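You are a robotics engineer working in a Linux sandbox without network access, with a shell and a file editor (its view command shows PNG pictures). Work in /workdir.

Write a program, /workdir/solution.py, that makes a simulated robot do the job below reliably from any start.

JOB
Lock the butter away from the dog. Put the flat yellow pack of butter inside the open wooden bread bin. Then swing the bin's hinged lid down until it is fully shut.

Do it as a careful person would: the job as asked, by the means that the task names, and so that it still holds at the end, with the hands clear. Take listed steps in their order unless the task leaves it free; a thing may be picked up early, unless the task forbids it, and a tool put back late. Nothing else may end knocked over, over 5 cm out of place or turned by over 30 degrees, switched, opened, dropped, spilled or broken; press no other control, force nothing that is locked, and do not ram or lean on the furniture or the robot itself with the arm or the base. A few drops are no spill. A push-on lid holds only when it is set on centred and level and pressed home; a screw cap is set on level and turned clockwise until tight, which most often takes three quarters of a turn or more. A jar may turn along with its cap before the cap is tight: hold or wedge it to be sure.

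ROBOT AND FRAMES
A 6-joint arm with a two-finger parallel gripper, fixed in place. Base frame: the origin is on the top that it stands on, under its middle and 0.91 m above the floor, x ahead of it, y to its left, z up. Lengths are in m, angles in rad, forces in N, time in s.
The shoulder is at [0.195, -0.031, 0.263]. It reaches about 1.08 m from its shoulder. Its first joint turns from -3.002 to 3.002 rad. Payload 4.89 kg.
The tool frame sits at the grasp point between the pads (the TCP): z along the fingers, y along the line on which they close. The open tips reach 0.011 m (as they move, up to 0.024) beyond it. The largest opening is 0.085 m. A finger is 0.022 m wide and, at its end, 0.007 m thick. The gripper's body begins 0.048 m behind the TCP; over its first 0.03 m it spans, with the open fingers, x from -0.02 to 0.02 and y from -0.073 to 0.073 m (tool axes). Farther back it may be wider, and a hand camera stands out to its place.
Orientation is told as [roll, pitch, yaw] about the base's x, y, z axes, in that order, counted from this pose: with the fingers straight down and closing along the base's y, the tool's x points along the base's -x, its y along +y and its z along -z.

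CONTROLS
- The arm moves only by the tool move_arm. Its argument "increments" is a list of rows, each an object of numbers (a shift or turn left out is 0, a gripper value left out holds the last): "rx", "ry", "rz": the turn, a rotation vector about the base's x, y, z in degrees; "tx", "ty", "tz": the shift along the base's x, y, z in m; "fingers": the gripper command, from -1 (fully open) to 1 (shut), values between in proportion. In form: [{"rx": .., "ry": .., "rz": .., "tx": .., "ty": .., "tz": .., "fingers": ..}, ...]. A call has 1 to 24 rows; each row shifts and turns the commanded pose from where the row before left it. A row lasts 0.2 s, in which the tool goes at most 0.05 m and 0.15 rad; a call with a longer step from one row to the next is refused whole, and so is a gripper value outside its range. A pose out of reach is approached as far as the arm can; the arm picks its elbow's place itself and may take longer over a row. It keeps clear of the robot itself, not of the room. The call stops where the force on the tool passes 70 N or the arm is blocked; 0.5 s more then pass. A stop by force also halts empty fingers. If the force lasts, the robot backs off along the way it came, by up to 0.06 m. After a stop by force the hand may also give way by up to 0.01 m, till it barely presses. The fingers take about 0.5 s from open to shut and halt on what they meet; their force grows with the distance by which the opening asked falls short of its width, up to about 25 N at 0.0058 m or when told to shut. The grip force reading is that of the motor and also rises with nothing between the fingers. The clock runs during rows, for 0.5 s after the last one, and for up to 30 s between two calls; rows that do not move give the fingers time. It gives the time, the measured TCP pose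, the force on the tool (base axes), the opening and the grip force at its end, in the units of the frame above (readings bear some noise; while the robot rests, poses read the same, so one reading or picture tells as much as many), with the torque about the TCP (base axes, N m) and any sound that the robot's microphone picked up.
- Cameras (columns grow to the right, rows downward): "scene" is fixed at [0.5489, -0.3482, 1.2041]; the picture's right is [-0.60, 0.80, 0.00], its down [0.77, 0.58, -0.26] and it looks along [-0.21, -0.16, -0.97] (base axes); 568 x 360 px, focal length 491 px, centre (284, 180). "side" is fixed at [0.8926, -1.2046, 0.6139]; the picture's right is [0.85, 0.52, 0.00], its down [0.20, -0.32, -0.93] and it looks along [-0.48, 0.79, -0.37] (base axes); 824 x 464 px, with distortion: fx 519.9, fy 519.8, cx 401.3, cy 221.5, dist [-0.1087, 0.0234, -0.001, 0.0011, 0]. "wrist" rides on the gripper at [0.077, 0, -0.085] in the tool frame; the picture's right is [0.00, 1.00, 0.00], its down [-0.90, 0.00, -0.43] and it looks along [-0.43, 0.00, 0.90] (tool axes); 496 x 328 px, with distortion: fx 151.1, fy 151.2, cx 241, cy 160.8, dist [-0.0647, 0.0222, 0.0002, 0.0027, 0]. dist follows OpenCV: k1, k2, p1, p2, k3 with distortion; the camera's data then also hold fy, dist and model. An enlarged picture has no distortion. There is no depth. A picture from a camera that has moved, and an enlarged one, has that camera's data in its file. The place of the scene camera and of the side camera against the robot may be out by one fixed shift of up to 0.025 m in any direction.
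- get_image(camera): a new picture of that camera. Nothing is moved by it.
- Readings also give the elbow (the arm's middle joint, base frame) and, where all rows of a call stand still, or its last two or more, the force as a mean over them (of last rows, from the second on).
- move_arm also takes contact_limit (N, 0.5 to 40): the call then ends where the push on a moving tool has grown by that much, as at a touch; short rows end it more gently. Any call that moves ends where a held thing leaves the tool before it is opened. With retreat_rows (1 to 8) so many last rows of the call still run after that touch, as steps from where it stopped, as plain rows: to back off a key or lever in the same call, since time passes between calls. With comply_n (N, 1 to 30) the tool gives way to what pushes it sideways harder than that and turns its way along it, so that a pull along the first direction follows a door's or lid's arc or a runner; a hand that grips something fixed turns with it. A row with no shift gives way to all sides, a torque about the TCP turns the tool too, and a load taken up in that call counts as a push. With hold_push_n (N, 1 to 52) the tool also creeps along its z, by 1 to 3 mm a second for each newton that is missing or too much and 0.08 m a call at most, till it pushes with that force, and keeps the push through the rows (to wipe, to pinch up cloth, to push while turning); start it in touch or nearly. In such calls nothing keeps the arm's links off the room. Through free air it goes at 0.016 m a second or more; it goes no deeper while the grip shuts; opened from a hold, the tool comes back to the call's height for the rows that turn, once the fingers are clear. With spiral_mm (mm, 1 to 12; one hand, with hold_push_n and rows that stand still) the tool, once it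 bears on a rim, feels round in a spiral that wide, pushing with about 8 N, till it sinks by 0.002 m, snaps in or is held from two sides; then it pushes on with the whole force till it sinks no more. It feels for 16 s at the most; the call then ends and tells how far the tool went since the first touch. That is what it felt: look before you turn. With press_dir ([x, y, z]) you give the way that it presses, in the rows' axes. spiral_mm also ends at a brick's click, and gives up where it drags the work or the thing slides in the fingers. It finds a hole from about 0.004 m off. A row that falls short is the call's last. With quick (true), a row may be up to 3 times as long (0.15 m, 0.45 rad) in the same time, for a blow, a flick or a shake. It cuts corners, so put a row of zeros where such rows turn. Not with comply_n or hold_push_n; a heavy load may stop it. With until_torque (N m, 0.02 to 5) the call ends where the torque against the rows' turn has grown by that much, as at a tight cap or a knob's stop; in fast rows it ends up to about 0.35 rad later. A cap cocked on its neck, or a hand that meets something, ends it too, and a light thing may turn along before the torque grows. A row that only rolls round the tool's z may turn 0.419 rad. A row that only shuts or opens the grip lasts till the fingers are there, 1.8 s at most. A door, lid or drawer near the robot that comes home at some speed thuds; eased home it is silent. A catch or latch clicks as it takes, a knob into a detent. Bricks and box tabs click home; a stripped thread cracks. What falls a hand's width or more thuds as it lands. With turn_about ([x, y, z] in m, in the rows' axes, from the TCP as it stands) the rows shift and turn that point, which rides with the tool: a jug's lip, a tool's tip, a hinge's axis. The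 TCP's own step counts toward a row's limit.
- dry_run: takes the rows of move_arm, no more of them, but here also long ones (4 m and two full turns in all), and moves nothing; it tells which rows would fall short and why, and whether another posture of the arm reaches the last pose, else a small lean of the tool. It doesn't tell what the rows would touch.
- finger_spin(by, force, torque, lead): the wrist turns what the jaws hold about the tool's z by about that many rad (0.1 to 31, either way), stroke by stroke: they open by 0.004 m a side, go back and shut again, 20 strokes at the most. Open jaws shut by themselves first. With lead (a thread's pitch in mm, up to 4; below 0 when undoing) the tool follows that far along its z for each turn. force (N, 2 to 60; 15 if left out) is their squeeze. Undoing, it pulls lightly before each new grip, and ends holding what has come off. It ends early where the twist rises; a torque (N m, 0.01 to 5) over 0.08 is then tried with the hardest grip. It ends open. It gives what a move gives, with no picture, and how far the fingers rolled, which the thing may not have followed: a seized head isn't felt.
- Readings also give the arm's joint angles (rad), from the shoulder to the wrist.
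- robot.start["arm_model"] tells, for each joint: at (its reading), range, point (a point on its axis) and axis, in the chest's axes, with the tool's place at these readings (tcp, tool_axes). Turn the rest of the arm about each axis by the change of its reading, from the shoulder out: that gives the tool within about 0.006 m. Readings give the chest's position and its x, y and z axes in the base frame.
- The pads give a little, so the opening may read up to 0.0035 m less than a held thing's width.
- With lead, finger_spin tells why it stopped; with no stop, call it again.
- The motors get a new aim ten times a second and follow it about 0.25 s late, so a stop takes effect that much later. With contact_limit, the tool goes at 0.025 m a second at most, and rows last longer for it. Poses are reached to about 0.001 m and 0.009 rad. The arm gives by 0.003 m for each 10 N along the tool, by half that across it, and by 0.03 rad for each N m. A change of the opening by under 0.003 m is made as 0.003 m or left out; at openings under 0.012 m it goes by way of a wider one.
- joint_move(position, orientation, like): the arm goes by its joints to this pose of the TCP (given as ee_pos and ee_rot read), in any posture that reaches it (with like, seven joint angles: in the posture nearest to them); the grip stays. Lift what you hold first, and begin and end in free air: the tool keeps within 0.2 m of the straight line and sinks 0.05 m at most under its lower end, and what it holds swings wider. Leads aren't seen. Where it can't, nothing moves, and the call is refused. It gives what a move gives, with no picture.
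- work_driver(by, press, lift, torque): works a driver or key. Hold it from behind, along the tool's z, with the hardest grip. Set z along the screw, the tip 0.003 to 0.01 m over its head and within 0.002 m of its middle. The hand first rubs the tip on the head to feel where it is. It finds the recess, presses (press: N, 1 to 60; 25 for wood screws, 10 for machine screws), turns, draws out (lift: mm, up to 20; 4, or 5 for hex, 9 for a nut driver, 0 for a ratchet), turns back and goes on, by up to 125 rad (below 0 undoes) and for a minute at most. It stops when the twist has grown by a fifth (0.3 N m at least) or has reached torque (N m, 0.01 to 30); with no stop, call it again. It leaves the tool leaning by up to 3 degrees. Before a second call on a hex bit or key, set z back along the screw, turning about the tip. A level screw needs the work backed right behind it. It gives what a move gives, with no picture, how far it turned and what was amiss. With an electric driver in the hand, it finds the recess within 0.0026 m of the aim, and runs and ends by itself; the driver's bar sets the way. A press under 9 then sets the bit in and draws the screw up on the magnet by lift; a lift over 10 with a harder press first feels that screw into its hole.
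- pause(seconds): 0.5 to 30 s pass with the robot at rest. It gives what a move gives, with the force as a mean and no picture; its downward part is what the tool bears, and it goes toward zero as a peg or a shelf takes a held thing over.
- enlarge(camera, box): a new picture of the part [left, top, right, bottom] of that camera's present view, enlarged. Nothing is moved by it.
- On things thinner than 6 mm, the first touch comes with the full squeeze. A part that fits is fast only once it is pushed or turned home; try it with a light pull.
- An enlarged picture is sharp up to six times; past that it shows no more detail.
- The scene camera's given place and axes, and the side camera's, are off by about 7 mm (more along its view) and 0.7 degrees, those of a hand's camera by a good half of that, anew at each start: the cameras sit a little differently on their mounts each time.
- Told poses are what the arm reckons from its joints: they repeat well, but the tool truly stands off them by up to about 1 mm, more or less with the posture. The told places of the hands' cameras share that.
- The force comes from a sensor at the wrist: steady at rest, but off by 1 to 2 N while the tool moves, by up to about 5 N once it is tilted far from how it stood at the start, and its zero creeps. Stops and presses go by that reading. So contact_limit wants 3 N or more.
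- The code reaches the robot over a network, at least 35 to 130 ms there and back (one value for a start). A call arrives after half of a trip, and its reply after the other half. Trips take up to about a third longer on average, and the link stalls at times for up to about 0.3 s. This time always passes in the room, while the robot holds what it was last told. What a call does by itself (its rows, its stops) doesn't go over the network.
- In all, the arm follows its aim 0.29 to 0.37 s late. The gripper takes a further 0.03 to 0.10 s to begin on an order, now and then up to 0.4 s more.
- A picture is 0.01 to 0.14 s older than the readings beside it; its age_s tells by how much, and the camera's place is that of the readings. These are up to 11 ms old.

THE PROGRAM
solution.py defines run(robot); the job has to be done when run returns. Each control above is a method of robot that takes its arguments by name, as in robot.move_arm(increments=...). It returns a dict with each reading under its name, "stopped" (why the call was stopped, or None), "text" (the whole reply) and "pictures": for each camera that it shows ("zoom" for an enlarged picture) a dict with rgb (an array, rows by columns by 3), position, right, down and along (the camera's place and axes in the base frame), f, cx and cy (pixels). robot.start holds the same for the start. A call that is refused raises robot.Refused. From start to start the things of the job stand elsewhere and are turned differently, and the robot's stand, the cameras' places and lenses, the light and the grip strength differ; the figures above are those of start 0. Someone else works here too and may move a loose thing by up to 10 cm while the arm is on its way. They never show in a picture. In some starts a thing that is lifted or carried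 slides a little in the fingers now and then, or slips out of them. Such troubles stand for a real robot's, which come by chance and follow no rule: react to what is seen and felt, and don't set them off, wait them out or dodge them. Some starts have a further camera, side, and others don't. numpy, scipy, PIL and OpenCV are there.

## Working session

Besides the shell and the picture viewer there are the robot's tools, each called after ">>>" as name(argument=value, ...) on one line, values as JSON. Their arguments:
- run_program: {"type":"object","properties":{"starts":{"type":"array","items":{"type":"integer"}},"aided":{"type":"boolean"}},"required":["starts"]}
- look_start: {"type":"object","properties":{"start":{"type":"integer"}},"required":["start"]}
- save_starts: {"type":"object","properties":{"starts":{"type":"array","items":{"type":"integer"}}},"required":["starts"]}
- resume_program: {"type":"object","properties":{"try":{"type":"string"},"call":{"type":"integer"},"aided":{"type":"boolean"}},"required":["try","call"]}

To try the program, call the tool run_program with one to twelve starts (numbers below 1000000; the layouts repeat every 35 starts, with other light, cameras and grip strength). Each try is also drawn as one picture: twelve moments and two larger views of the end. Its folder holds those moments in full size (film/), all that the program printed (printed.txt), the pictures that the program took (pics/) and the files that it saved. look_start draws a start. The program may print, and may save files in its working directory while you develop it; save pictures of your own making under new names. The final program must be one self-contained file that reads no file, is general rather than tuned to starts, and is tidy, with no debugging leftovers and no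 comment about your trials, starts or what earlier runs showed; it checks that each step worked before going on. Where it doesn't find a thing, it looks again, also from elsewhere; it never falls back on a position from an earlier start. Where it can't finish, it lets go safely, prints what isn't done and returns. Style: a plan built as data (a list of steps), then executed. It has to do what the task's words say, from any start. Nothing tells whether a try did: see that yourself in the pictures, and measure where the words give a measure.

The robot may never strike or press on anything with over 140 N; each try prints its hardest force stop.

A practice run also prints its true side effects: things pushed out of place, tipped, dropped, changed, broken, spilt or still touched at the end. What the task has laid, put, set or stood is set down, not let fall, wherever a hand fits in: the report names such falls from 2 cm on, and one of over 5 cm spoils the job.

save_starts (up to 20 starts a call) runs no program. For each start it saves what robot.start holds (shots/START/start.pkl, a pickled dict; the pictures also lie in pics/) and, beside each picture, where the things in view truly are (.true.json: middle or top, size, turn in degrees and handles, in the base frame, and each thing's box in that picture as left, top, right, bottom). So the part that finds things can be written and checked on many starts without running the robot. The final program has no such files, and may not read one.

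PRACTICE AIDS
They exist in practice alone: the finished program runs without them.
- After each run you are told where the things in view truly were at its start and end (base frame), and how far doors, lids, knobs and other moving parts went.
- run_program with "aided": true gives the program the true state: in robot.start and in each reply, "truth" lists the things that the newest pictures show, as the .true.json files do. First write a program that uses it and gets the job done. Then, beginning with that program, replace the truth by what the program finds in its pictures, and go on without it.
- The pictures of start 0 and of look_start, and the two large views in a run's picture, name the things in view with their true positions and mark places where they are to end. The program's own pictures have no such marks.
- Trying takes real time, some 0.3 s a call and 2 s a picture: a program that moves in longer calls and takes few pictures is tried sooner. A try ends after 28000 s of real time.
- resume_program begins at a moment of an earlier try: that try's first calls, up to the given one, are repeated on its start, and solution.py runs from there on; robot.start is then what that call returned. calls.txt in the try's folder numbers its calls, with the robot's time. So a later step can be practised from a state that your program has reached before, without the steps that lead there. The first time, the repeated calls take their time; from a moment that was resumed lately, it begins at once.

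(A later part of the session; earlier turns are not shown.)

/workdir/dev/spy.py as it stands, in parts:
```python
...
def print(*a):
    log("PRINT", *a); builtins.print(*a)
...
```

View /workdir/runs/050_start8081/film.png

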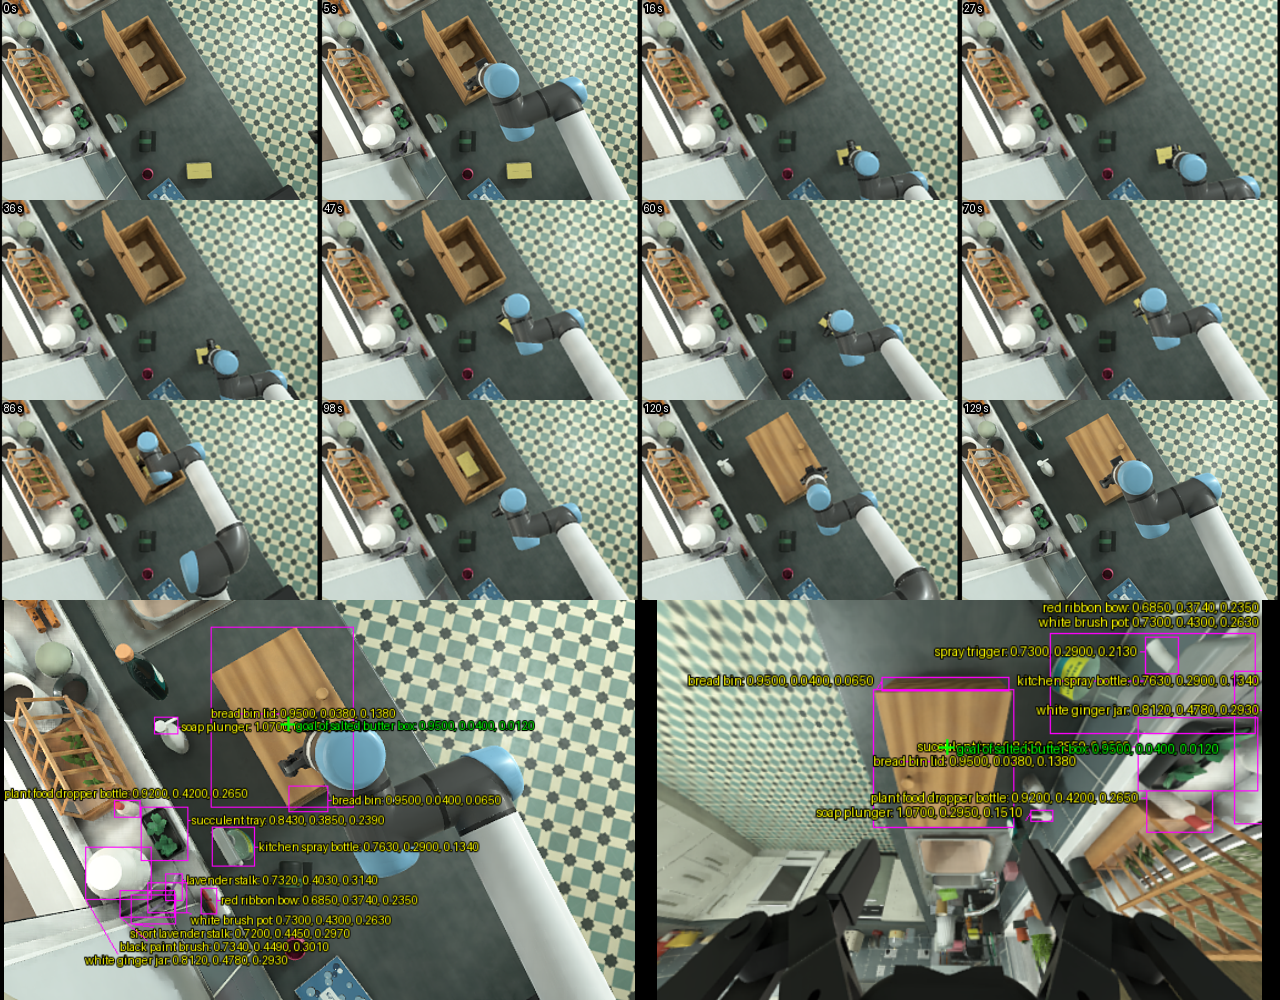

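View /workdir/runs/050_start8084/film.png

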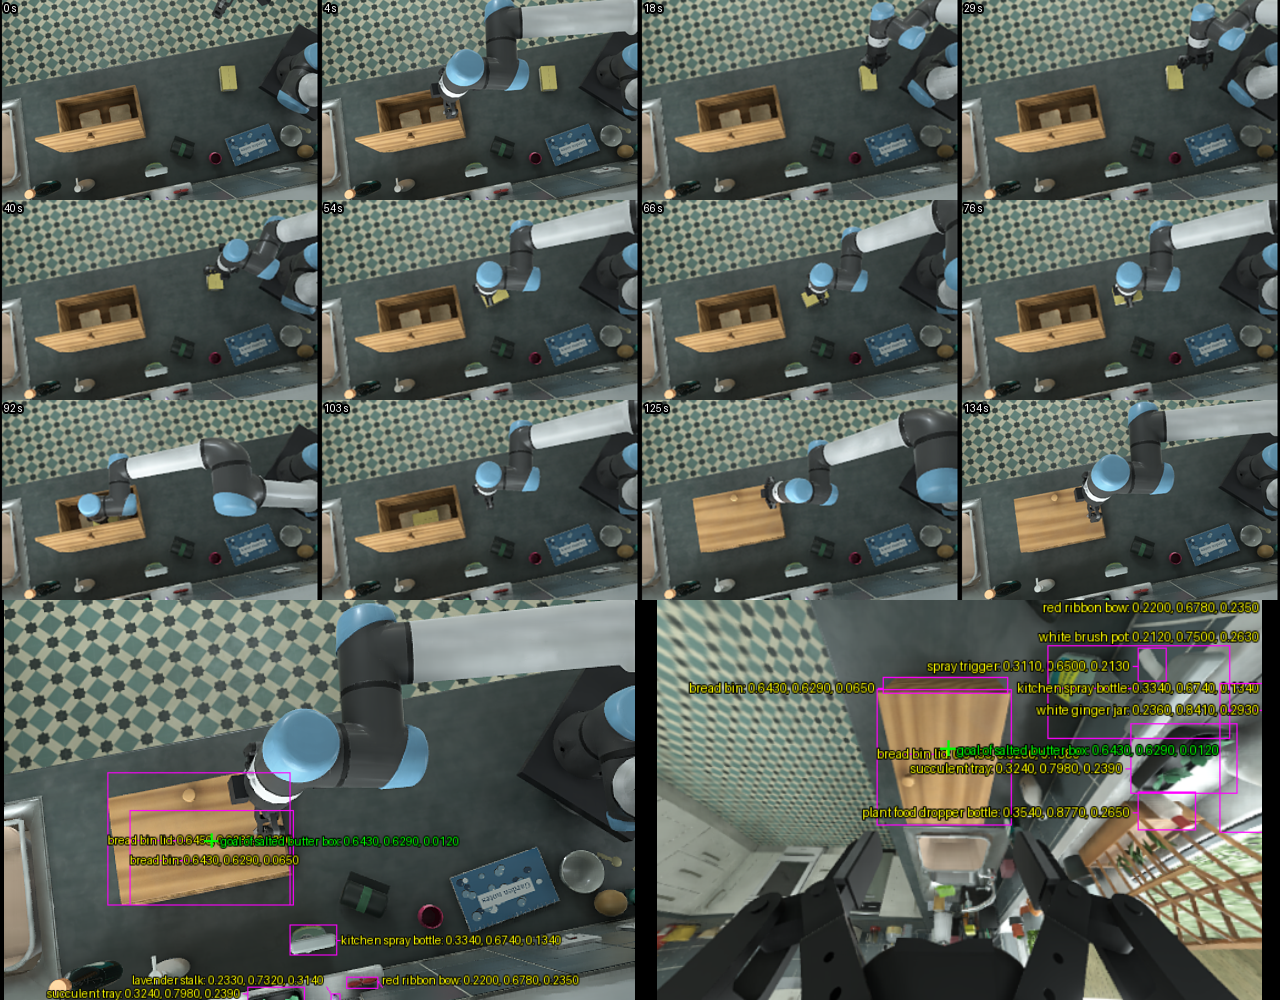

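>>> run_program(starts=[9101,9105,9108,9109,9112,9114,9116,9120,9123,9127,9130,9132])

```text
start 9101: the program ran to its end; ended at 79 s after 42 calls; force stops 0; side effects: none; picture: runs/051_start9101/film.png
truly, at the start (base frame, m): salted butter box middle [0.299, -0.48, 0.023], turned -8.0 degrees; bread bin inside top [0.63, -0.643, 0.012], turned -45.0 degrees; bread bin lid middle [0.689, -0.583, 0.253], turned to 80.0 degrees (shut 0.0, open 88.0); lavender stalk middle [0.732, -0.233, 0.314], turned -46.0 degrees
truly, at the end (base frame, m): salted butter box middle [0.623, -0.634, 0.047], turned -46.0 degrees; bread bin lid middle [0.628, -0.644, 0.138], turned to -0.0 degrees (shut 0.0, open 88.0); spray trigger middle [0.65, -0.311, 0.213], turned to -0.0 degrees (shut 0.0, open 22.0); lavender stalk middle [0.732, -0.233, 0.314], turned -46.0 degrees; succulent tray middle [0.798, -0.324, 0.239], turned -45.0 degrees; red ribbon bow middle [0.678, -0.22, 0.235], turned -45.0 degrees; kitchen spray bottle middle [0.674, -0.334, 0.134], turned -45.0 degrees; bread bin middle [0.63, -0.643, 0.065], turned -45.0 degrees; white brush pot middle [0.75, -0.212, 0.263], turned -45.0 degrees; plant food dropper bottle middle [0.877, -0.353, 0.265], turned -45.0 degrees; black paint brush middle [0.766, -0.201, 0.301], turned -48.0 degrees; white ginger jar middle [0.842, -0.236, 0.293], turned -45.0 degrees; soap plunger middle [0.894, -0.548, 0.151], slid to -0.0 (shut 0.0, open 0.014)
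truly, parts that move: bread bin lid turns from 0 (shut) to 88 (open) degrees: 80 at the start, -0 to 80 on the way, -0 at the end; spray trigger turns from 0 (shut) to 22 (open) degrees: -0 at the start, -0 to -0 on the way, -0 at the end; left cupboard right door turns from 0 (shut) to 100 (open) degrees: 0 at the start, 0 to 0 on the way, 0 at the end; window top drawer slides from 0 (shut) to 420 (open) mm: 0 at the start, 0 to 0 on the way, 0 at the end; window second drawer slides from 0 (shut) to 420 (open) mm: 0 at the start, 0 to 0 on the way, 0 at the end; soap plunger slides from 0 (shut) to 14 (open) mm: -0 at the start, -0 to -0 on the way, -0 at the end
Done: the butter is in the bread bin and the lid is shut.

start 9105: the program ran to its end; ended at 80 s after 45 calls; force stops 0; side effects: none; picture: runs/051_start9105/film.png
truly, at the start (base frame, m): salted butter box middle [0.223, -0.511, 0.023], turned -177.0 degrees; bread bin inside top [0.63, -0.643, 0.012], turned -45.0 degrees; bread bin lid middle [0.689, -0.583, 0.253], turned to 80.0 degrees (shut 0.0, open 88.0); lavender stalk middle [0.732, -0.233, 0.314], turned -46.0 degrees
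truly, at the end (base frame, m): salted butter box middle [0.625, -0.636, 0.047], turned 135.0 degrees; bread bin inside top [0.63, -0.643, 0.012], turned -45.0 degrees; bread bin lid middle [0.628, -0.644, 0.138], turned to -0.0 degrees (shut 0.0, open 88.0); spray trigger middle [0.65, -0.311, 0.213], turned to -0.0 degrees (shut 0.0, open 22.0); lavender stalk middle [0.732, -0.233, 0.314], turned -46.0 degrees; succulent tray middle [0.798, -0.324, 0.239], turned -45.0 degrees; red ribbon bow middle [0.678, -0.22, 0.235], turned -45.0 degrees; kitchen spray bottle middle [0.674, -0.334, 0.134], turned -45.0 degrees; bread bin middle [0.63, -0.643, 0.065], turned -45.0 degrees; slice of bread middle [0.576, -0.591, 0.019]; white brush pot middle [0.75, -0.212, 0.263], turned -45.0 degrees; plant food dropper bottle middle [0.877, -0.353, 0.265], turned -45.0 degrees; short lavender stalk middle [0.753, -0.194, 0.297], turned -45.0 degrees; black paint brush middle [0.766, -0.201, 0.301], turned -48.0 degrees; white ginger jar middle [0.842, -0.236, 0.293], turned -45.0 degrees; soap plunger middle [0.894, -0.548, 0.151], slid to -0.0 (shut 0.0, open 0.014)
truly, parts that move: bread bin lid turns from 0 (shut) to 88 (open) degrees: 80 at the start, -0 to 80 on the way, -0 at the end; spray trigger turns from 0 (shut) to 22 (open) degrees: -0 at the start, -0 to -0 on the way, -0 at the end; left cupboard right door turns from 0 (shut) to 100 (open) degrees: 0 at the start, 0 to 0 on the way, 0 at the end; soap plunger slides from 0 (shut) to 14 (open) mm: -0 at the start, -0 to -0 on the way, -0 at the end; window top drawer slides from 0 (shut) to 420 (open) mm: 0 at the start, 0 to 0 on the way, 0 at the end; window second drawer slides from 0 (shut) to 420 (open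) mm: 0 at the start, 0 to 0 on the way, 0 at the end
Done: the butter is in the bread bin and the lid is shut.

start 9108: the program ran to its end; ended at 114 s after 64 calls; force stops 0; side effects: none; picture: runs/051_start9108/film.png
truly, at the start (base frame, m): salted butter box middle [0.304, 0.153, 0.023], turned -110.0 degrees; bread bin inside top [0.608, 0.594, 0.012], turned 45.0 degrees; bread bin lid middle [0.548, 0.654, 0.253], turned to 80.0 degrees (shut 0.0, open 88.0); spray trigger middle [0.276, 0.615, 0.213], turned to -0.0 degrees (shut 0.0, open 22.0); lavender stalk middle [0.198, 0.697, 0.314], turned 44.0 degrees; red ribbon bow middle [0.185, 0.643, 0.235], turned 45.0 degrees
truly, at the end (base frame, m): salted butter box middle [0.598, 0.588, 0.047], turned -135.0 degrees; bread bin lid middle [0.609, 0.593, 0.138], turned to -0.0 degrees (shut 0.0, open 88.0); spray trigger middle [0.276, 0.615, 0.213], turned to -0.0 degrees (shut 0.0, open 22.0); lavender stalk middle [0.198, 0.697, 0.314], turned 44.0 degrees; succulent tray middle [0.289, 0.762, 0.239], turned 45.0 degrees; red ribbon bow middle [0.185, 0.643, 0.235], turned 45.0 degrees; kitchen spray bottle middle [0.299, 0.638, 0.134], turned 45.0 degrees; bread bin middle [0.608, 0.594, 0.065], turned 45.0 degrees; slice of bread middle [0.556, 0.54, 0.019]; white brush pot middle [0.177, 0.714, 0.263], turned 45.0 degrees; plant food dropper bottle middle [0.318, 0.841, 0.265], turned 45.0 degrees; short lavender stalk middle [0.159, 0.718, 0.297], turned 45.0 degrees; black paint brush middle [0.166, 0.731, 0.301], turned 42.0 degrees; white ginger jar middle [0.201, 0.806, 0.293], turned 45.0 degrees
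truly, parts that move: bread bin lid turns from 0 (shut) to 88 (open) degrees: 80 at the start, -0 to 80 on the way, -0 at the end; spray trigger turns from 0 (shut) to 22 (open) degrees: -0 at the start, -0 to -0 on the way, -0 at the end; soap plunger slides from 0 (shut) to 14 (open) mm: -0 at the start, -0 to -0 on the way, -0 at the end; left cupboard right door turns from 0 (shut) to 100 (open) degrees: 0 at the start, 0 to 0 on the way, 0 at the end; window top drawer slides from 0 (shut) to 420 (open) mm: 0 at the start, 0 to 0 on the way, 0 at the end; window second drawer slides from 0 (shut) to 420 (open) mm: 0 at the start, 0 to 0 on the way, 0 at the end
Done: the butter is in the bread bin and the lid is shut.

start 9109: the program ran to its end; ended at 117 s after 81 calls; force stops 0; side effects: none; picture: runs/051_start9109/film.png
truly, at the start (base frame, m): salted butter box middle [0.255, -0.491, 0.023], turned 39.0 degrees; bread bin inside top [0.63, -0.573, 0.012], turned -45.0 degrees; bread bin lid middle [0.689, -0.513, 0.253], turned to 80.0 degrees (shut 0.0, open 88.0); lavender stalk middle [0.732, -0.162, 0.314], turned -46.0 degrees; red ribbon bow middle [0.678, -0.149, 0.235], turned -45.0 degrees; short lavender stalk middle [0.753, -0.124, 0.297], turned -45.0 degrees; black paint brush middle [0.766, -0.13, 0.301], turned -48.0 degrees; extractor wall switch middle [0.39, 0.148, 0.174], turned to -9.0 degrees (shut -9.0, open 9.0); white brush pot middle [0.75, -0.141, 0.263], turned -45.0 degrees; spray trigger middle [0.65, -0.24, 0.213], turned to -0.0 degrees (shut 0.0, open 22.0); white ginger jar middle [0.842, -0.165, 0.293], turned -45.0 degrees
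truly, at the end (base frame, m): salted butter box middle [0.629, -0.562, 0.047], turned -44.0 degrees; bread bin lid middle [0.628, -0.574, 0.138], turned to -0.0 degrees (shut 0.0, open 88.0); spray trigger middle [0.65, -0.24, 0.213], turned to -0.0 degrees (shut 0.0, open 22.0); lavender stalk middle [0.732, -0.162, 0.314], turned -46.0 degrees; succulent tray middle [0.798, -0.253, 0.239], turned -45.0 degrees; red ribbon bow middle [0.678, -0.149, 0.235], turned -45.0 degrees; kitchen spray bottle middle [0.674, -0.263, 0.134], turned -45.0 degrees; bread bin middle [0.63, -0.573, 0.065], turned -45.0 degrees; slice of bread middle [0.576, -0.52, 0.019]; plant food dropper bottle middle [0.877, -0.282, 0.265], turned -45.0 degrees; white brush pot middle [0.75, -0.141, 0.263], turned -45.0 degrees; short lavender stalk middle [0.753, -0.124, 0.297], turned -45.0 degrees; black paint brush middle [0.766, -0.13, 0.301], turned -48.0 degrees; white ginger jar middle [0.842, -0.165, 0.293], turned -45.0 degrees; soap plunger middle [0.894, -0.477, 0.151], slid to -0.0 (shut 0.0, open 0.014)
truly, parts that move: bread bin lid turns from 0 (shut) to 88 (open) degrees: 80 at the start, -0 to 80 on the way, -0 at the end; extractor wall switch turns from -9 (shut) to 9 (open) degrees: -9 at the start, -9 to -9 on the way, -9 at the end; spray trigger turns from 0 (shut) to 22 (open) degrees: -0 at the start, -0 to -0 on the way, -0 at the end; soap plunger slides from 0 (shut) to 14 (open) mm: -0 at the start, -0 to -0 on the way, -0 at the end; left cupboard right door turns from 0 (shut) to 100 (open) degrees: 0 at the start, 0 to 0 on the way, 0 at the end; window top drawer slides from 0 (shut) to 420 (open) mm: 0 at the start, 0 to 0 on the way, 0 at the end; window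 second drawer slides from 0 (shut) to 420 (open) mm: 0 at the start, 0 to 0 on the way, 0 at the end
Could not carry the pack to the bin: stopped in row 7: the held thing left the tool.
Could not lift the pack: stopped in row 4: the held thing left the tool.
Done: the butter is in the bread bin and the lid is shut.

start 9112: the program ran to its end; ended at 101 s after 64 calls; force stops 0; side effects: none; picture: runs/051_start9112/film.png
truly, at the start (base frame, m): salted butter box middle [0.421, -0.638, 0.023], turned 8.0 degrees; bread bin inside top [0.665, -0.608, 0.012], turned -45.0 degrees; bread bin lid middle [0.725, -0.548, 0.253], turned to 80.0 degrees (shut 0.0, open 88.0); spray trigger middle [0.686, -0.275, 0.213], turned to -0.0 degrees (shut 0.0, open 22.0); lavender stalk middle [0.768, -0.197, 0.314], turned -46.0 degrees; red ribbon bow middle [0.714, -0.184, 0.235], turned -45.0 degrees; short lavender stalk middle [0.788, -0.159, 0.297], turned -45.0 degrees; black paint brush middle [0.802, -0.166, 0.301], turned -48.0 degrees; white brush pot middle [0.785, -0.176, 0.263], turned -45.0 degrees
truly, at the end (base frame, m): salted butter box middle [0.666, -0.601, 0.047], turned -44.0 degrees; bread bin lid middle [0.664, -0.609, 0.138], turned to -0.0 degrees (shut 0.0, open 88.0); spray trigger middle [0.686, -0.275, 0.213], turned to -0.0 degrees (shut 0.0, open 22.0); lavender stalk middle [0.768, -0.197, 0.314], turned -46.0 degrees; succulent tray middle [0.833, -0.288, 0.239], turned -45.0 degrees; red ribbon bow middle [0.714, -0.184, 0.235], turned -45.0 degrees; kitchen spray bottle middle [0.709, -0.299, 0.134], turned -45.0 degrees; bread bin middle [0.665, -0.608, 0.065], turned -45.0 degrees; slice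 of bread middle [0.611, -0.556, 0.019]; plant food dropper bottle middle [0.912, -0.318, 0.265], turned -45.0 degrees; white brush pot middle [0.785, -0.176, 0.263], turned -45.0 degrees; short lavender stalk middle [0.788, -0.159, 0.297], turned -45.0 degrees; black paint brush middle [0.802, -0.166, 0.301], turned -48.0 degrees; white ginger jar middle [0.877, -0.2, 0.293], turned -45.0 degrees; soap plunger middle [0.93, -0.513, 0.151], slid to -0.0 (shut 0.0, open 0.014)
truly, parts that move: bread bin lid turns from 0 (shut) to 88 (open) degrees: 80 at the start, -0 to 80 on the way, -0 at the end; spray trigger turns from 0 (shut) to 22 (open) degrees: -0 at the start, -0 to -0 on the way, -0 at the end; soap plunger slides from 0 (shut) to 14 (open) mm: -0 at the start, -0 to -0 on the way, -0 at the end; window top drawer slides from 0 (shut) to 420 (open) mm: 0 at the start, 0 to 0 on the way, 0 at the end; window second drawer slides from 0 (shut) to 420 (open) mm: 0 at the start, 0 to 0 on the way, 0 at the end
Could not lift the pack: stopped in row 4: the held thing left the tool.
Done: the butter is in the bread bin and the lid is shut.

start 9114: the program ran to its end; ended at 85 s after 49 calls; force stops 0; side effects: none; picture: runs/051_start9114/film.png
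truly, at the start (base frame, m): salted butter box middle [0.247, -0.477, 0.023], turned 161.0 degrees; bread bin inside top [0.665, -0.679, 0.012], turned -45.0 degrees; bread bin lid middle [0.725, -0.619, 0.253], turned to 80.0 degrees (shut 0.0, open 88.0)
truly, at the end (base frame, m): salted butter box middle [0.655, -0.669, 0.047], turned 135.0 degrees; bread bin lid middle [0.664, -0.68, 0.138], turned to -0.0 degrees (shut 0.0, open 88.0); spray trigger middle [0.686, -0.346, 0.213], turned to -0.0 degrees (shut 0.0, open 22.0); lavender stalk middle [0.768, -0.268, 0.314], turned -46.0 degrees; succulent tray middle [0.833, -0.359, 0.239], turned -45.0 degrees; red ribbon bow middle [0.714, -0.255, 0.235], turned -45.0 degrees; kitchen spray bottle middle [0.709, -0.37, 0.134], turned -45.0 degrees; bread bin middle [0.665, -0.679, 0.065], turned -45.0 degrees; slice of bread middle [0.611, -0.626, 0.019]; white brush pot middle [0.785, -0.247, 0.263], turned -45.0 degrees; plant food dropper bottle middle [0.912, -0.389, 0.265], turned -45.0 degrees; short lavender stalk middle [0.788, -0.23, 0.297], turned -45.0 degrees; black paint brush middle [0.802, -0.236, 0.301], turned -48.0 degrees; white ginger jar middle [0.877, -0.271, 0.293], turned -45.0 degrees
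truly, parts that move: bread bin lid turns from 0 (shut) to 88 (open) degrees: 80 at the start, -0 to 80 on the way, -0 at the end; soap plunger slides from 0 (shut) to 14 (open) mm: -0 at the start, -0 to -0 on the way, -0 at the end; spray trigger turns from 0 (shut) to 22 (open) degrees: -0 at the start, -0 to -0 on the way, -0 at the end; left cupboard right door turns from 0 (shut) to 100 (open) degrees: 0 at the start, 0 to 0 on the way, 0 at the end; window top drawer slides from 0 (shut) to 420 (open) mm: 0 at the start, 0 to 0 on the way, 0 at the end
Done: the butter is in the bread bin and the lid is shut.

start 9116: the program ran to its end; ended at 74 s after 40 calls; force stops 0; side effects: none; picture: runs/051_start9116/film.png
truly, at the start (base frame, m): salted butter box middle [0.318, -0.243, 0.023], turned 69.0 degrees; bread bin inside top [0.63, -0.643, 0.012], turned -45.0 degrees; bread bin lid middle [0.689, -0.583, 0.253], turned to 80.0 degrees (shut 0.0, open 88.0); extractor wall switch middle [0.39, 0.078, 0.174], turned to -9.0 degrees (shut -9.0, open 9.0)
truly, at the end (base frame, m): salted butter box middle [0.624, -0.633, 0.047], turned 134.0 degrees; bread bin inside top [0.63, -0.643, 0.012], turned -45.0 degrees; bread bin lid middle [0.628, -0.644, 0.138], turned to -0.0 degrees (shut 0.0, open 88.0); spray trigger middle [0.65, -0.311, 0.213], turned to -0.0 degrees (shut 0.0, open 22.0); lavender stalk middle [0.732, -0.233, 0.314], turned -46.0 degrees; succulent tray middle [0.798, -0.324, 0.239], turned -45.0 degrees; red ribbon bow middle [0.678, -0.22, 0.235], turned -45.0 degrees; kitchen spray bottle middle [0.674, -0.334, 0.134], turned -45.0 degrees; bread bin middle [0.63, -0.643, 0.065], turned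 -45.0 degrees; slice of bread middle [0.576, -0.591, 0.019]; white brush pot middle [0.75, -0.212, 0.263], turned -45.0 degrees; plant food dropper bottle middle [0.877, -0.353, 0.265], turned -45.0 degrees; short lavender stalk middle [0.753, -0.194, 0.297], turned -45.0 degrees; black paint brush middle [0.766, -0.201, 0.301], turned -48.0 degrees; white ginger jar middle [0.842, -0.236, 0.293], turned -45.0 degrees; soap plunger middle [0.894, -0.548, 0.151], slid to -0.0 (shut 0.0, open 0.014)
truly, parts that move: bread bin lid turns from 0 (shut) to 88 (open) degrees: 80 at the start, -0 to 80 on the way, -0 at the end; extractor wall switch turns from -9 (shut) to 9 (open) degrees: -9 at the start, -9 to -9 on the way, -9 at the end; soap plunger slides from 0 (shut) to 14 (open) mm: -0 at the start, -0 to -0 on the way, -0 at the end; spray trigger turns from 0 (shut) to 22 (open) degrees: -0 at the start, -0 to -0 on the way, -0 at the end; window top drawer slides from 0 (shut) to 420 (open) mm: 0 at the start, 0 to 0 on the way, 0 at the end; window second drawer slides from 0 (shut) to 420 (open) mm: 0 at the start, 0 to 0 on the way, 0 at the end
Done: the butter is in the bread bin and the lid is shut.

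start 9120: the program ran to its end; ended at 86 s after 44 calls; force stops 0; side effects: none; picture: runs/051_start9120/film.png
truly, at the start (base frame, m): salted butter box middle [0.388, -0.028, 0.023], turned -173.0 degrees; bread bin inside top [0.95, 0.04, 0.012], turned 0.0 degrees; bread bin lid middle [0.95, 0.125, 0.253], turned to 80.0 degrees (shut 0.0, open 88.0); lavender stalk middle [0.732, 0.403, 0.314], turned -1.0 degrees; short lavender stalk middle [0.72, 0.445, 0.297], turned 0.0 degrees; red ribbon bow middle [0.685, 0.374, 0.235], turned 0.0 degrees; black paint brush middle [0.734, 0.449, 0.301], turned -3.0 degrees; white brush pot middle [0.73, 0.43, 0.263], turned 0.0 degrees; spray trigger middle [0.73, 0.29, 0.213], turned to -0.0 degrees (shut 0.0, open 22.0); extractor wall switch middle [0.271, 0.381, 0.174], turned to -9.0 degrees (shut -9.0, open 9.0); white ginger jar middle [0.812, 0.478, 0.293], turned 0.0 degrees
truly, at the end (base frame, m): salted butter box middle [0.942, 0.044, 0.047], turned -179.0 degrees; bread bin inside top [0.95, 0.04, 0.012], turned 0.0 degrees; bread bin lid middle [0.95, 0.038, 0.138], turned to -0.0 degrees (shut 0.0, open 88.0); spray trigger middle [0.73, 0.29, 0.213], turned to -0.0 degrees (shut 0.0, open 22.0); lavender stalk middle [0.732, 0.403, 0.314], turned -1.0 degrees; succulent tray middle [0.843, 0.385, 0.239], turned 0.0 degrees; red ribbon bow middle [0.685, 0.374, 0.235], turned 0.0 degrees; kitchen spray bottle middle [0.763, 0.29, 0.134], turned 0.0 degrees; bread bin middle [0.95, 0.04, 0.065], turned 0.0 degrees; slice of bread middle [0.875, 0.039, 0.019]; white brush pot middle [0.73, 0.43, 0.263], turned 0.0 degrees; plant food dropper bottle middle [0.92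, 0.42, 0.265], turned 0.0 degrees; short lavender stalk middle [0.72, 0.445, 0.297], turned 0.0 degrees; black paint brush middle [0.734, 0.449, 0.301], turned -3.0 degrees; white ginger jar middle [0.812, 0.478, 0.293], turned 0.0 degrees; soap plunger middle [1.07, 0.295, 0.151], slid to -0.0 (shut 0.0, open 0.014)
truly, parts that move: bread bin lid turns from 0 (shut) to 88 (open) degrees: 80 at the start, -0 to 80 on the way, -0 at the end; spray trigger turns from 0 (shut) to 22 (open) degrees: -0 at the start, -0 to -0 on the way, -0 at the end; extractor wall switch turns from -9 (shut) to 9 (open) degrees: -9 at the start, -9 to -9 on the way, -9 at the end; soap plunger slides from 0 (shut) to 14 (open) mm: -0 at the start, -0 to -0 on the way, -0 at the end; window top drawer slides from 0 (shut) to 420 (open) mm: 0 at the start, 0 to 0 on the way, 0 at the end; window second drawer slides from 0 (shut) to 420 (open) mm: 0 at the start, 0 to 0 on the way, 0 at the end
Done: the butter is in the bread bin and the lid is shut.

start 9123: the program ran to its end; ended at 104 s after 66 calls; force stops 0; side effects: none; picture: runs/051_start9123/film.png
truly, at the start (base frame, m): salted butter box middle [0.207, -0.421, 0.023], turned 168.0 degrees; bread bin inside top [0.63, -0.643, 0.012], turned -45.0 degrees; bread bin lid middle [0.689, -0.583, 0.253], turned to 80.0 degrees (shut 0.0, open 88.0)
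truly, at the end (base frame, m): salted butter box middle [0.623, -0.633, 0.047], turned 136.0 degrees; bread bin inside top [0.63, -0.643, 0.012], turned -45.0 degrees; bread bin lid middle [0.628, -0.644, 0.138], turned to -0.0 degrees (shut 0.0, open 88.0); spray trigger middle [0.65, -0.311, 0.213], turned to -0.0 degrees (shut 0.0, open 22.0); lavender stalk middle [0.732, -0.233, 0.314], turned -46.0 degrees; succulent tray middle [0.798, -0.324, 0.239], turned -45.0 degrees; red ribbon bow middle [0.678, -0.22, 0.235], turned -45.0 degrees; kitchen spray bottle middle [0.674, -0.334, 0.134], turned -45.0 degrees; bread bin middle [0.63, -0.643, 0.065], turned -45.0 degrees; slice of bread middle [0.576, -0.591, 0.019]; white brush pot middle [0.75, -0.212, 0.263], turned -45.0 degrees; short lavender stalk middle [0.753, -0.194, 0.297], turned -45.0 degrees; black paint brush middle [0.766, -0.201, 0.301], turned -48.0 degrees; plant food dropper bottle middle [0.877, -0.353, 0.265], turned -45.0 degrees; white ginger jar middle [0.842, -0.236, 0.293], turned -45.0 degrees
truly, parts that move: bread bin lid turns from 0 (shut) to 88 (open) degrees: 80 at the start, -0 to 80 on the way, -0 at the end; spray trigger turns from 0 (shut) to 22 (open) degrees: -0 at the start, -0 to -0 on the way, -0 at the end; soap plunger slides from 0 (shut) to 14 (open) mm: -0 at the start, -0 to -0 on the way, -0 at the end
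Could not lift the pack: stopped in row 4: the held thing left the tool.
Could not free the hand: stopped in row 1: the held thing left the tool.
Done: the butter is in the bread bin and the lid is shut.

start 9127: the program ran to its end; ended at 77 s after 42 calls; force stops 0; side effects: none; picture: runs/051_start9127/film.png
truly, at the start (base frame, m): salted butter box middle [0.377, -0.258, 0.023], turned 117.0 degrees; bread bin inside top [0.665, -0.608, 0.012], turned -45.0 degrees; bread bin lid middle [0.725, -0.548, 0.253], turned to 80.0 degrees (shut 0.0, open 88.0); lavender stalk middle [0.768, -0.197, 0.314], turned -46.0 degrees
truly, at the end (base frame, m): salted butter box middle [0.66, -0.6, 0.047], turned 135.0 degrees; bread bin inside top [0.665, -0.608, 0.012], turned -45.0 degrees; bread bin lid middle [0.664, -0.609, 0.138], turned to -0.0 degrees (shut 0.0, open 88.0); spray trigger middle [0.686, -0.275, 0.213], turned to -0.0 degrees (shut 0.0, open 22.0); lavender stalk middle [0.768, -0.197, 0.314], turned -46.0 degrees; succulent tray middle [0.833, -0.288, 0.239], turned -45.0 degrees; red ribbon bow middle [0.714, -0.184, 0.235], turned -45.0 degrees; kitchen spray bottle middle [0.709, -0.299, 0.134], turned -45.0 degrees; bread bin middle [0.665, -0.608, 0.065], turned -45.0 degrees; slice of bread middle [0.611, -0.556, 0.019]; white brush pot middle [0.785, -0.176, 0.263], turned -45.0 degrees; plant food dropper bottle middle [0.912, -0.318, 0.265], turned -45.0 degrees; short lavender stalk middle [0.788, -0.159, 0.297], turned -45.0 degrees; black paint brush middle [0.802, -0.166, 0.301], turned -48.0 degrees; white ginger jar middle [0.877, -0.2, 0.293], turned -45.0 degrees; soap plunger middle [0.93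, -0.513, 0.151], slid to -0.0 (shut 0.0, open 0.014)
truly, parts that move: bread bin lid turns from 0 (shut) to 88 (open) degrees: 80 at the start, -0 to 80 on the way, -0 at the end; spray trigger turns from 0 (shut) to 22 (open) degrees: -0 at the start, -0 to -0 on the way, -0 at the end; extractor wall switch turns from -9 (shut) to 9 (open) degrees: -9 at the start, -9 to -9 on the way, -9 at the end; soap plunger slides from 0 (shut) to 14 (open) mm: -0 at the start, -0 to -0 on the way, -0 at the end; window top drawer slides from 0 (shut) to 420 (open) mm: 0 at the start, 0 to 0 on the way, 0 at the end; window second drawer slides from 0 (shut) to 420 (open) mm: 0 at the start, 0 to 0 on the way, 0 at the end
Done: the butter is in the bread bin and the lid is shut.

start 9130: the program ran to its end; ended at 81 s after 46 calls; force stops 0; side effects: none; picture: runs/051_start9130/film.png
truly, at the start (base frame, m): salted butter box middle [0.298, -0.481, 0.023], turned -141.0 degrees; bread bin inside top [0.665, -0.679, 0.012], turned -45.0 degrees; bread bin lid middle [0.725, -0.619, 0.253], turned to 80.0 degrees (shut 0.0, open 88.0); lavender stalk middle [0.768, -0.268, 0.314], turned -46.0 degrees; red ribbon bow middle [0.714, -0.255, 0.235], turned -45.0 degrees; short lavender stalk middle [0.788, -0.23, 0.297], turned -45.0 degrees; black paint brush middle [0.802, -0.236, 0.301], turned -48.0 degrees; white brush pot middle [0.785, -0.247, 0.263], turned -45.0 degrees; white ginger jar middle [0.877, -0.271, 0.293], turned -45.0 degrees; succulent tray middle [0.833, -0.359, 0.239], turned -45.0 degrees
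truly, at the end (base frame, m): salted butter box middle [0.661, -0.67, 0.047], turned 135.0 degrees; bread bin inside top [0.665, -0.679, 0.012], turned -45.0 degrees; bread bin lid middle [0.664, -0.68, 0.138], turned to -0.0 degrees (shut 0.0, open 88.0); spray trigger middle [0.686, -0.346, 0.213], turned to -0.0 degrees (shut 0.0, open 22.0); lavender stalk middle [0.768, -0.268, 0.314], turned -46.0 degrees; succulent tray middle [0.833, -0.359, 0.239], turned -45.0 degrees; red ribbon bow middle [0.714, -0.255, 0.235], turned -45.0 degrees; kitchen spray bottle middle [0.709, -0.37, 0.134], turned -45.0 degrees; bread bin middle [0.665, -0.679, 0.065], turned -45.0 degrees; slice of bread middle [0.611, -0.626, 0.019]; plant food dropper bottle middle [0.912, -0.389, 0.265], turned -45.0 degrees; white brush pot middle [0.785, -0.247, 0.263], turned -45.0 degrees; short lavender stalk middle [0.788, -0.23, 0.297], turned -45.0 degrees; black paint brush middle [0.802, -0.236, 0.301], turned -48.0 degrees; white ginger jar middle [0.877, -0.271, 0.293], turned -45.0 degrees; soap plunger middle [0.93, -0.583, 0.151], slid to -0.0 (shut 0.0, open 0.014)
truly, parts that move: bread bin lid turns from 0 (shut) to 88 (open) degrees: 80 at the start, -0 to 80 on the way, -0 at the end; soap plunger slides from 0 (shut) to 14 (open) mm: -0 at the start, -0 to -0 on the way, -0 at the end; spray trigger turns from 0 (shut) to 22 (open) degrees: -0 at the start, -0 to -0 on the way, -0 at the end
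Done: the butter is in the bread bin and the lid is shut.

start 9132: the program ran to its end; ended at 78 s after 43 calls; force stops 0; side effects: none; picture: runs/051_start9132/film.png
truly, at the start (base frame, m): salted butter box middle [0.267, -0.504, 0.023], turned 172.0 degrees; bread bin inside top [0.594, -0.608, 0.012], turned -45.0 degrees; bread bin lid middle [0.654, -0.548, 0.253], turned to 80.0 degrees (shut 0.0, open 88.0); spray trigger middle [0.615, -0.275, 0.213], turned to -0.0 degrees (shut 0.0, open 22.0); lavender stalk middle [0.697, -0.198, 0.314], turned -46.0 degrees
truly, at the end (base frame, m): salted butter box middle [0.585, -0.6, 0.047], turned 135.0 degrees; bread bin inside top [0.594, -0.608, 0.012], turned -45.0 degrees; bread bin lid middle [0.593, -0.609, 0.138], turned to -0.0 degrees (shut 0.0, open 88.0); spray trigger middle [0.615, -0.275, 0.213], turned to -0.0 degrees (shut 0.0, open 22.0); lavender stalk middle [0.697, -0.198, 0.314], turned -46.0 degrees; succulent tray middle [0.762, -0.288, 0.239], turned -45.0 degrees; red ribbon bow middle [0.643, -0.185, 0.235], turned -45.0 degrees; kitchen spray bottle middle [0.639, -0.299, 0.134], turned -45.0 degrees; bread bin middle [0.594, -0.608, 0.065], turned -45.0 degrees; slice of bread middle [0.54, -0.556, 0.019]; white brush pot middle [0.714, -0.177, 0.263], turned -45.0 degrees; plant food dropper bottle middle [0.841, -0.318, 0.265], turned -45.0 degrees; short lavender stalk middle [0.718, -0.159, 0.297], turned -45.0 degrees; black paint brush middle [0.731, -0.166, 0.301], turned -48.0 degrees; white ginger jar middle [0.806, -0.201, 0.293], turned -45.0 degrees
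truly, parts that move: bread bin lid turns from 0 (shut) to 88 (open) degrees: 80 at the start, -0 to 80 on the way, -0 at the end; spray trigger turns from 0 (shut) to 22 (open) degrees: -0 at the start, -0 to -0 on the way, -0 at the end; soap plunger slides from 0 (shut) to 14 (open) mm: -0 at the start, -0 to -0 on the way, -0 at the end
Done: the butter is in the bread bin and the lid is shut.
```

```bash
cd /workdir; md5sum solution.py dev/old/final_v5.py; python - <<'E'
import ast, re
src=open('solution.py').read(); tree=ast.parse(src)
names=[n.name for n in ast.walk(tree) if isinstance(n,(ast.FunctionDef,ast.ClassDef))]
names+=[t.id for n in tree.body if isinstance(n,ast.Assign) for tt in n.targets for t in ast.walk(tt) if isinstance(t,ast.Name)]
print("unused:", [n for n in set(names) if len(re.findall(r'\b'+n+r'\b',src))<2 and not n.startswith('__')])
E
grep -h "held thing left" runs/05[01]_*/printed.txt | wc -l; grep -l "held thing left" runs/05[01]_*/printed.txt
```

```text
08a7db9a5e68b7fd98afcb32b7657bda  solution.py
08a7db9a5e68b7fd98afcb32b7657bda  dev/old/final_v5.py
unused: ['run']
9
runs/050_start8076/printed.txt
runs/050_start8081/printed.txt
runs/050_start8084/printed.txt
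runs/051_start9109/printed.txt
runs/051_start9112/printed.txt
runs/051_start9123/printed.txt
```

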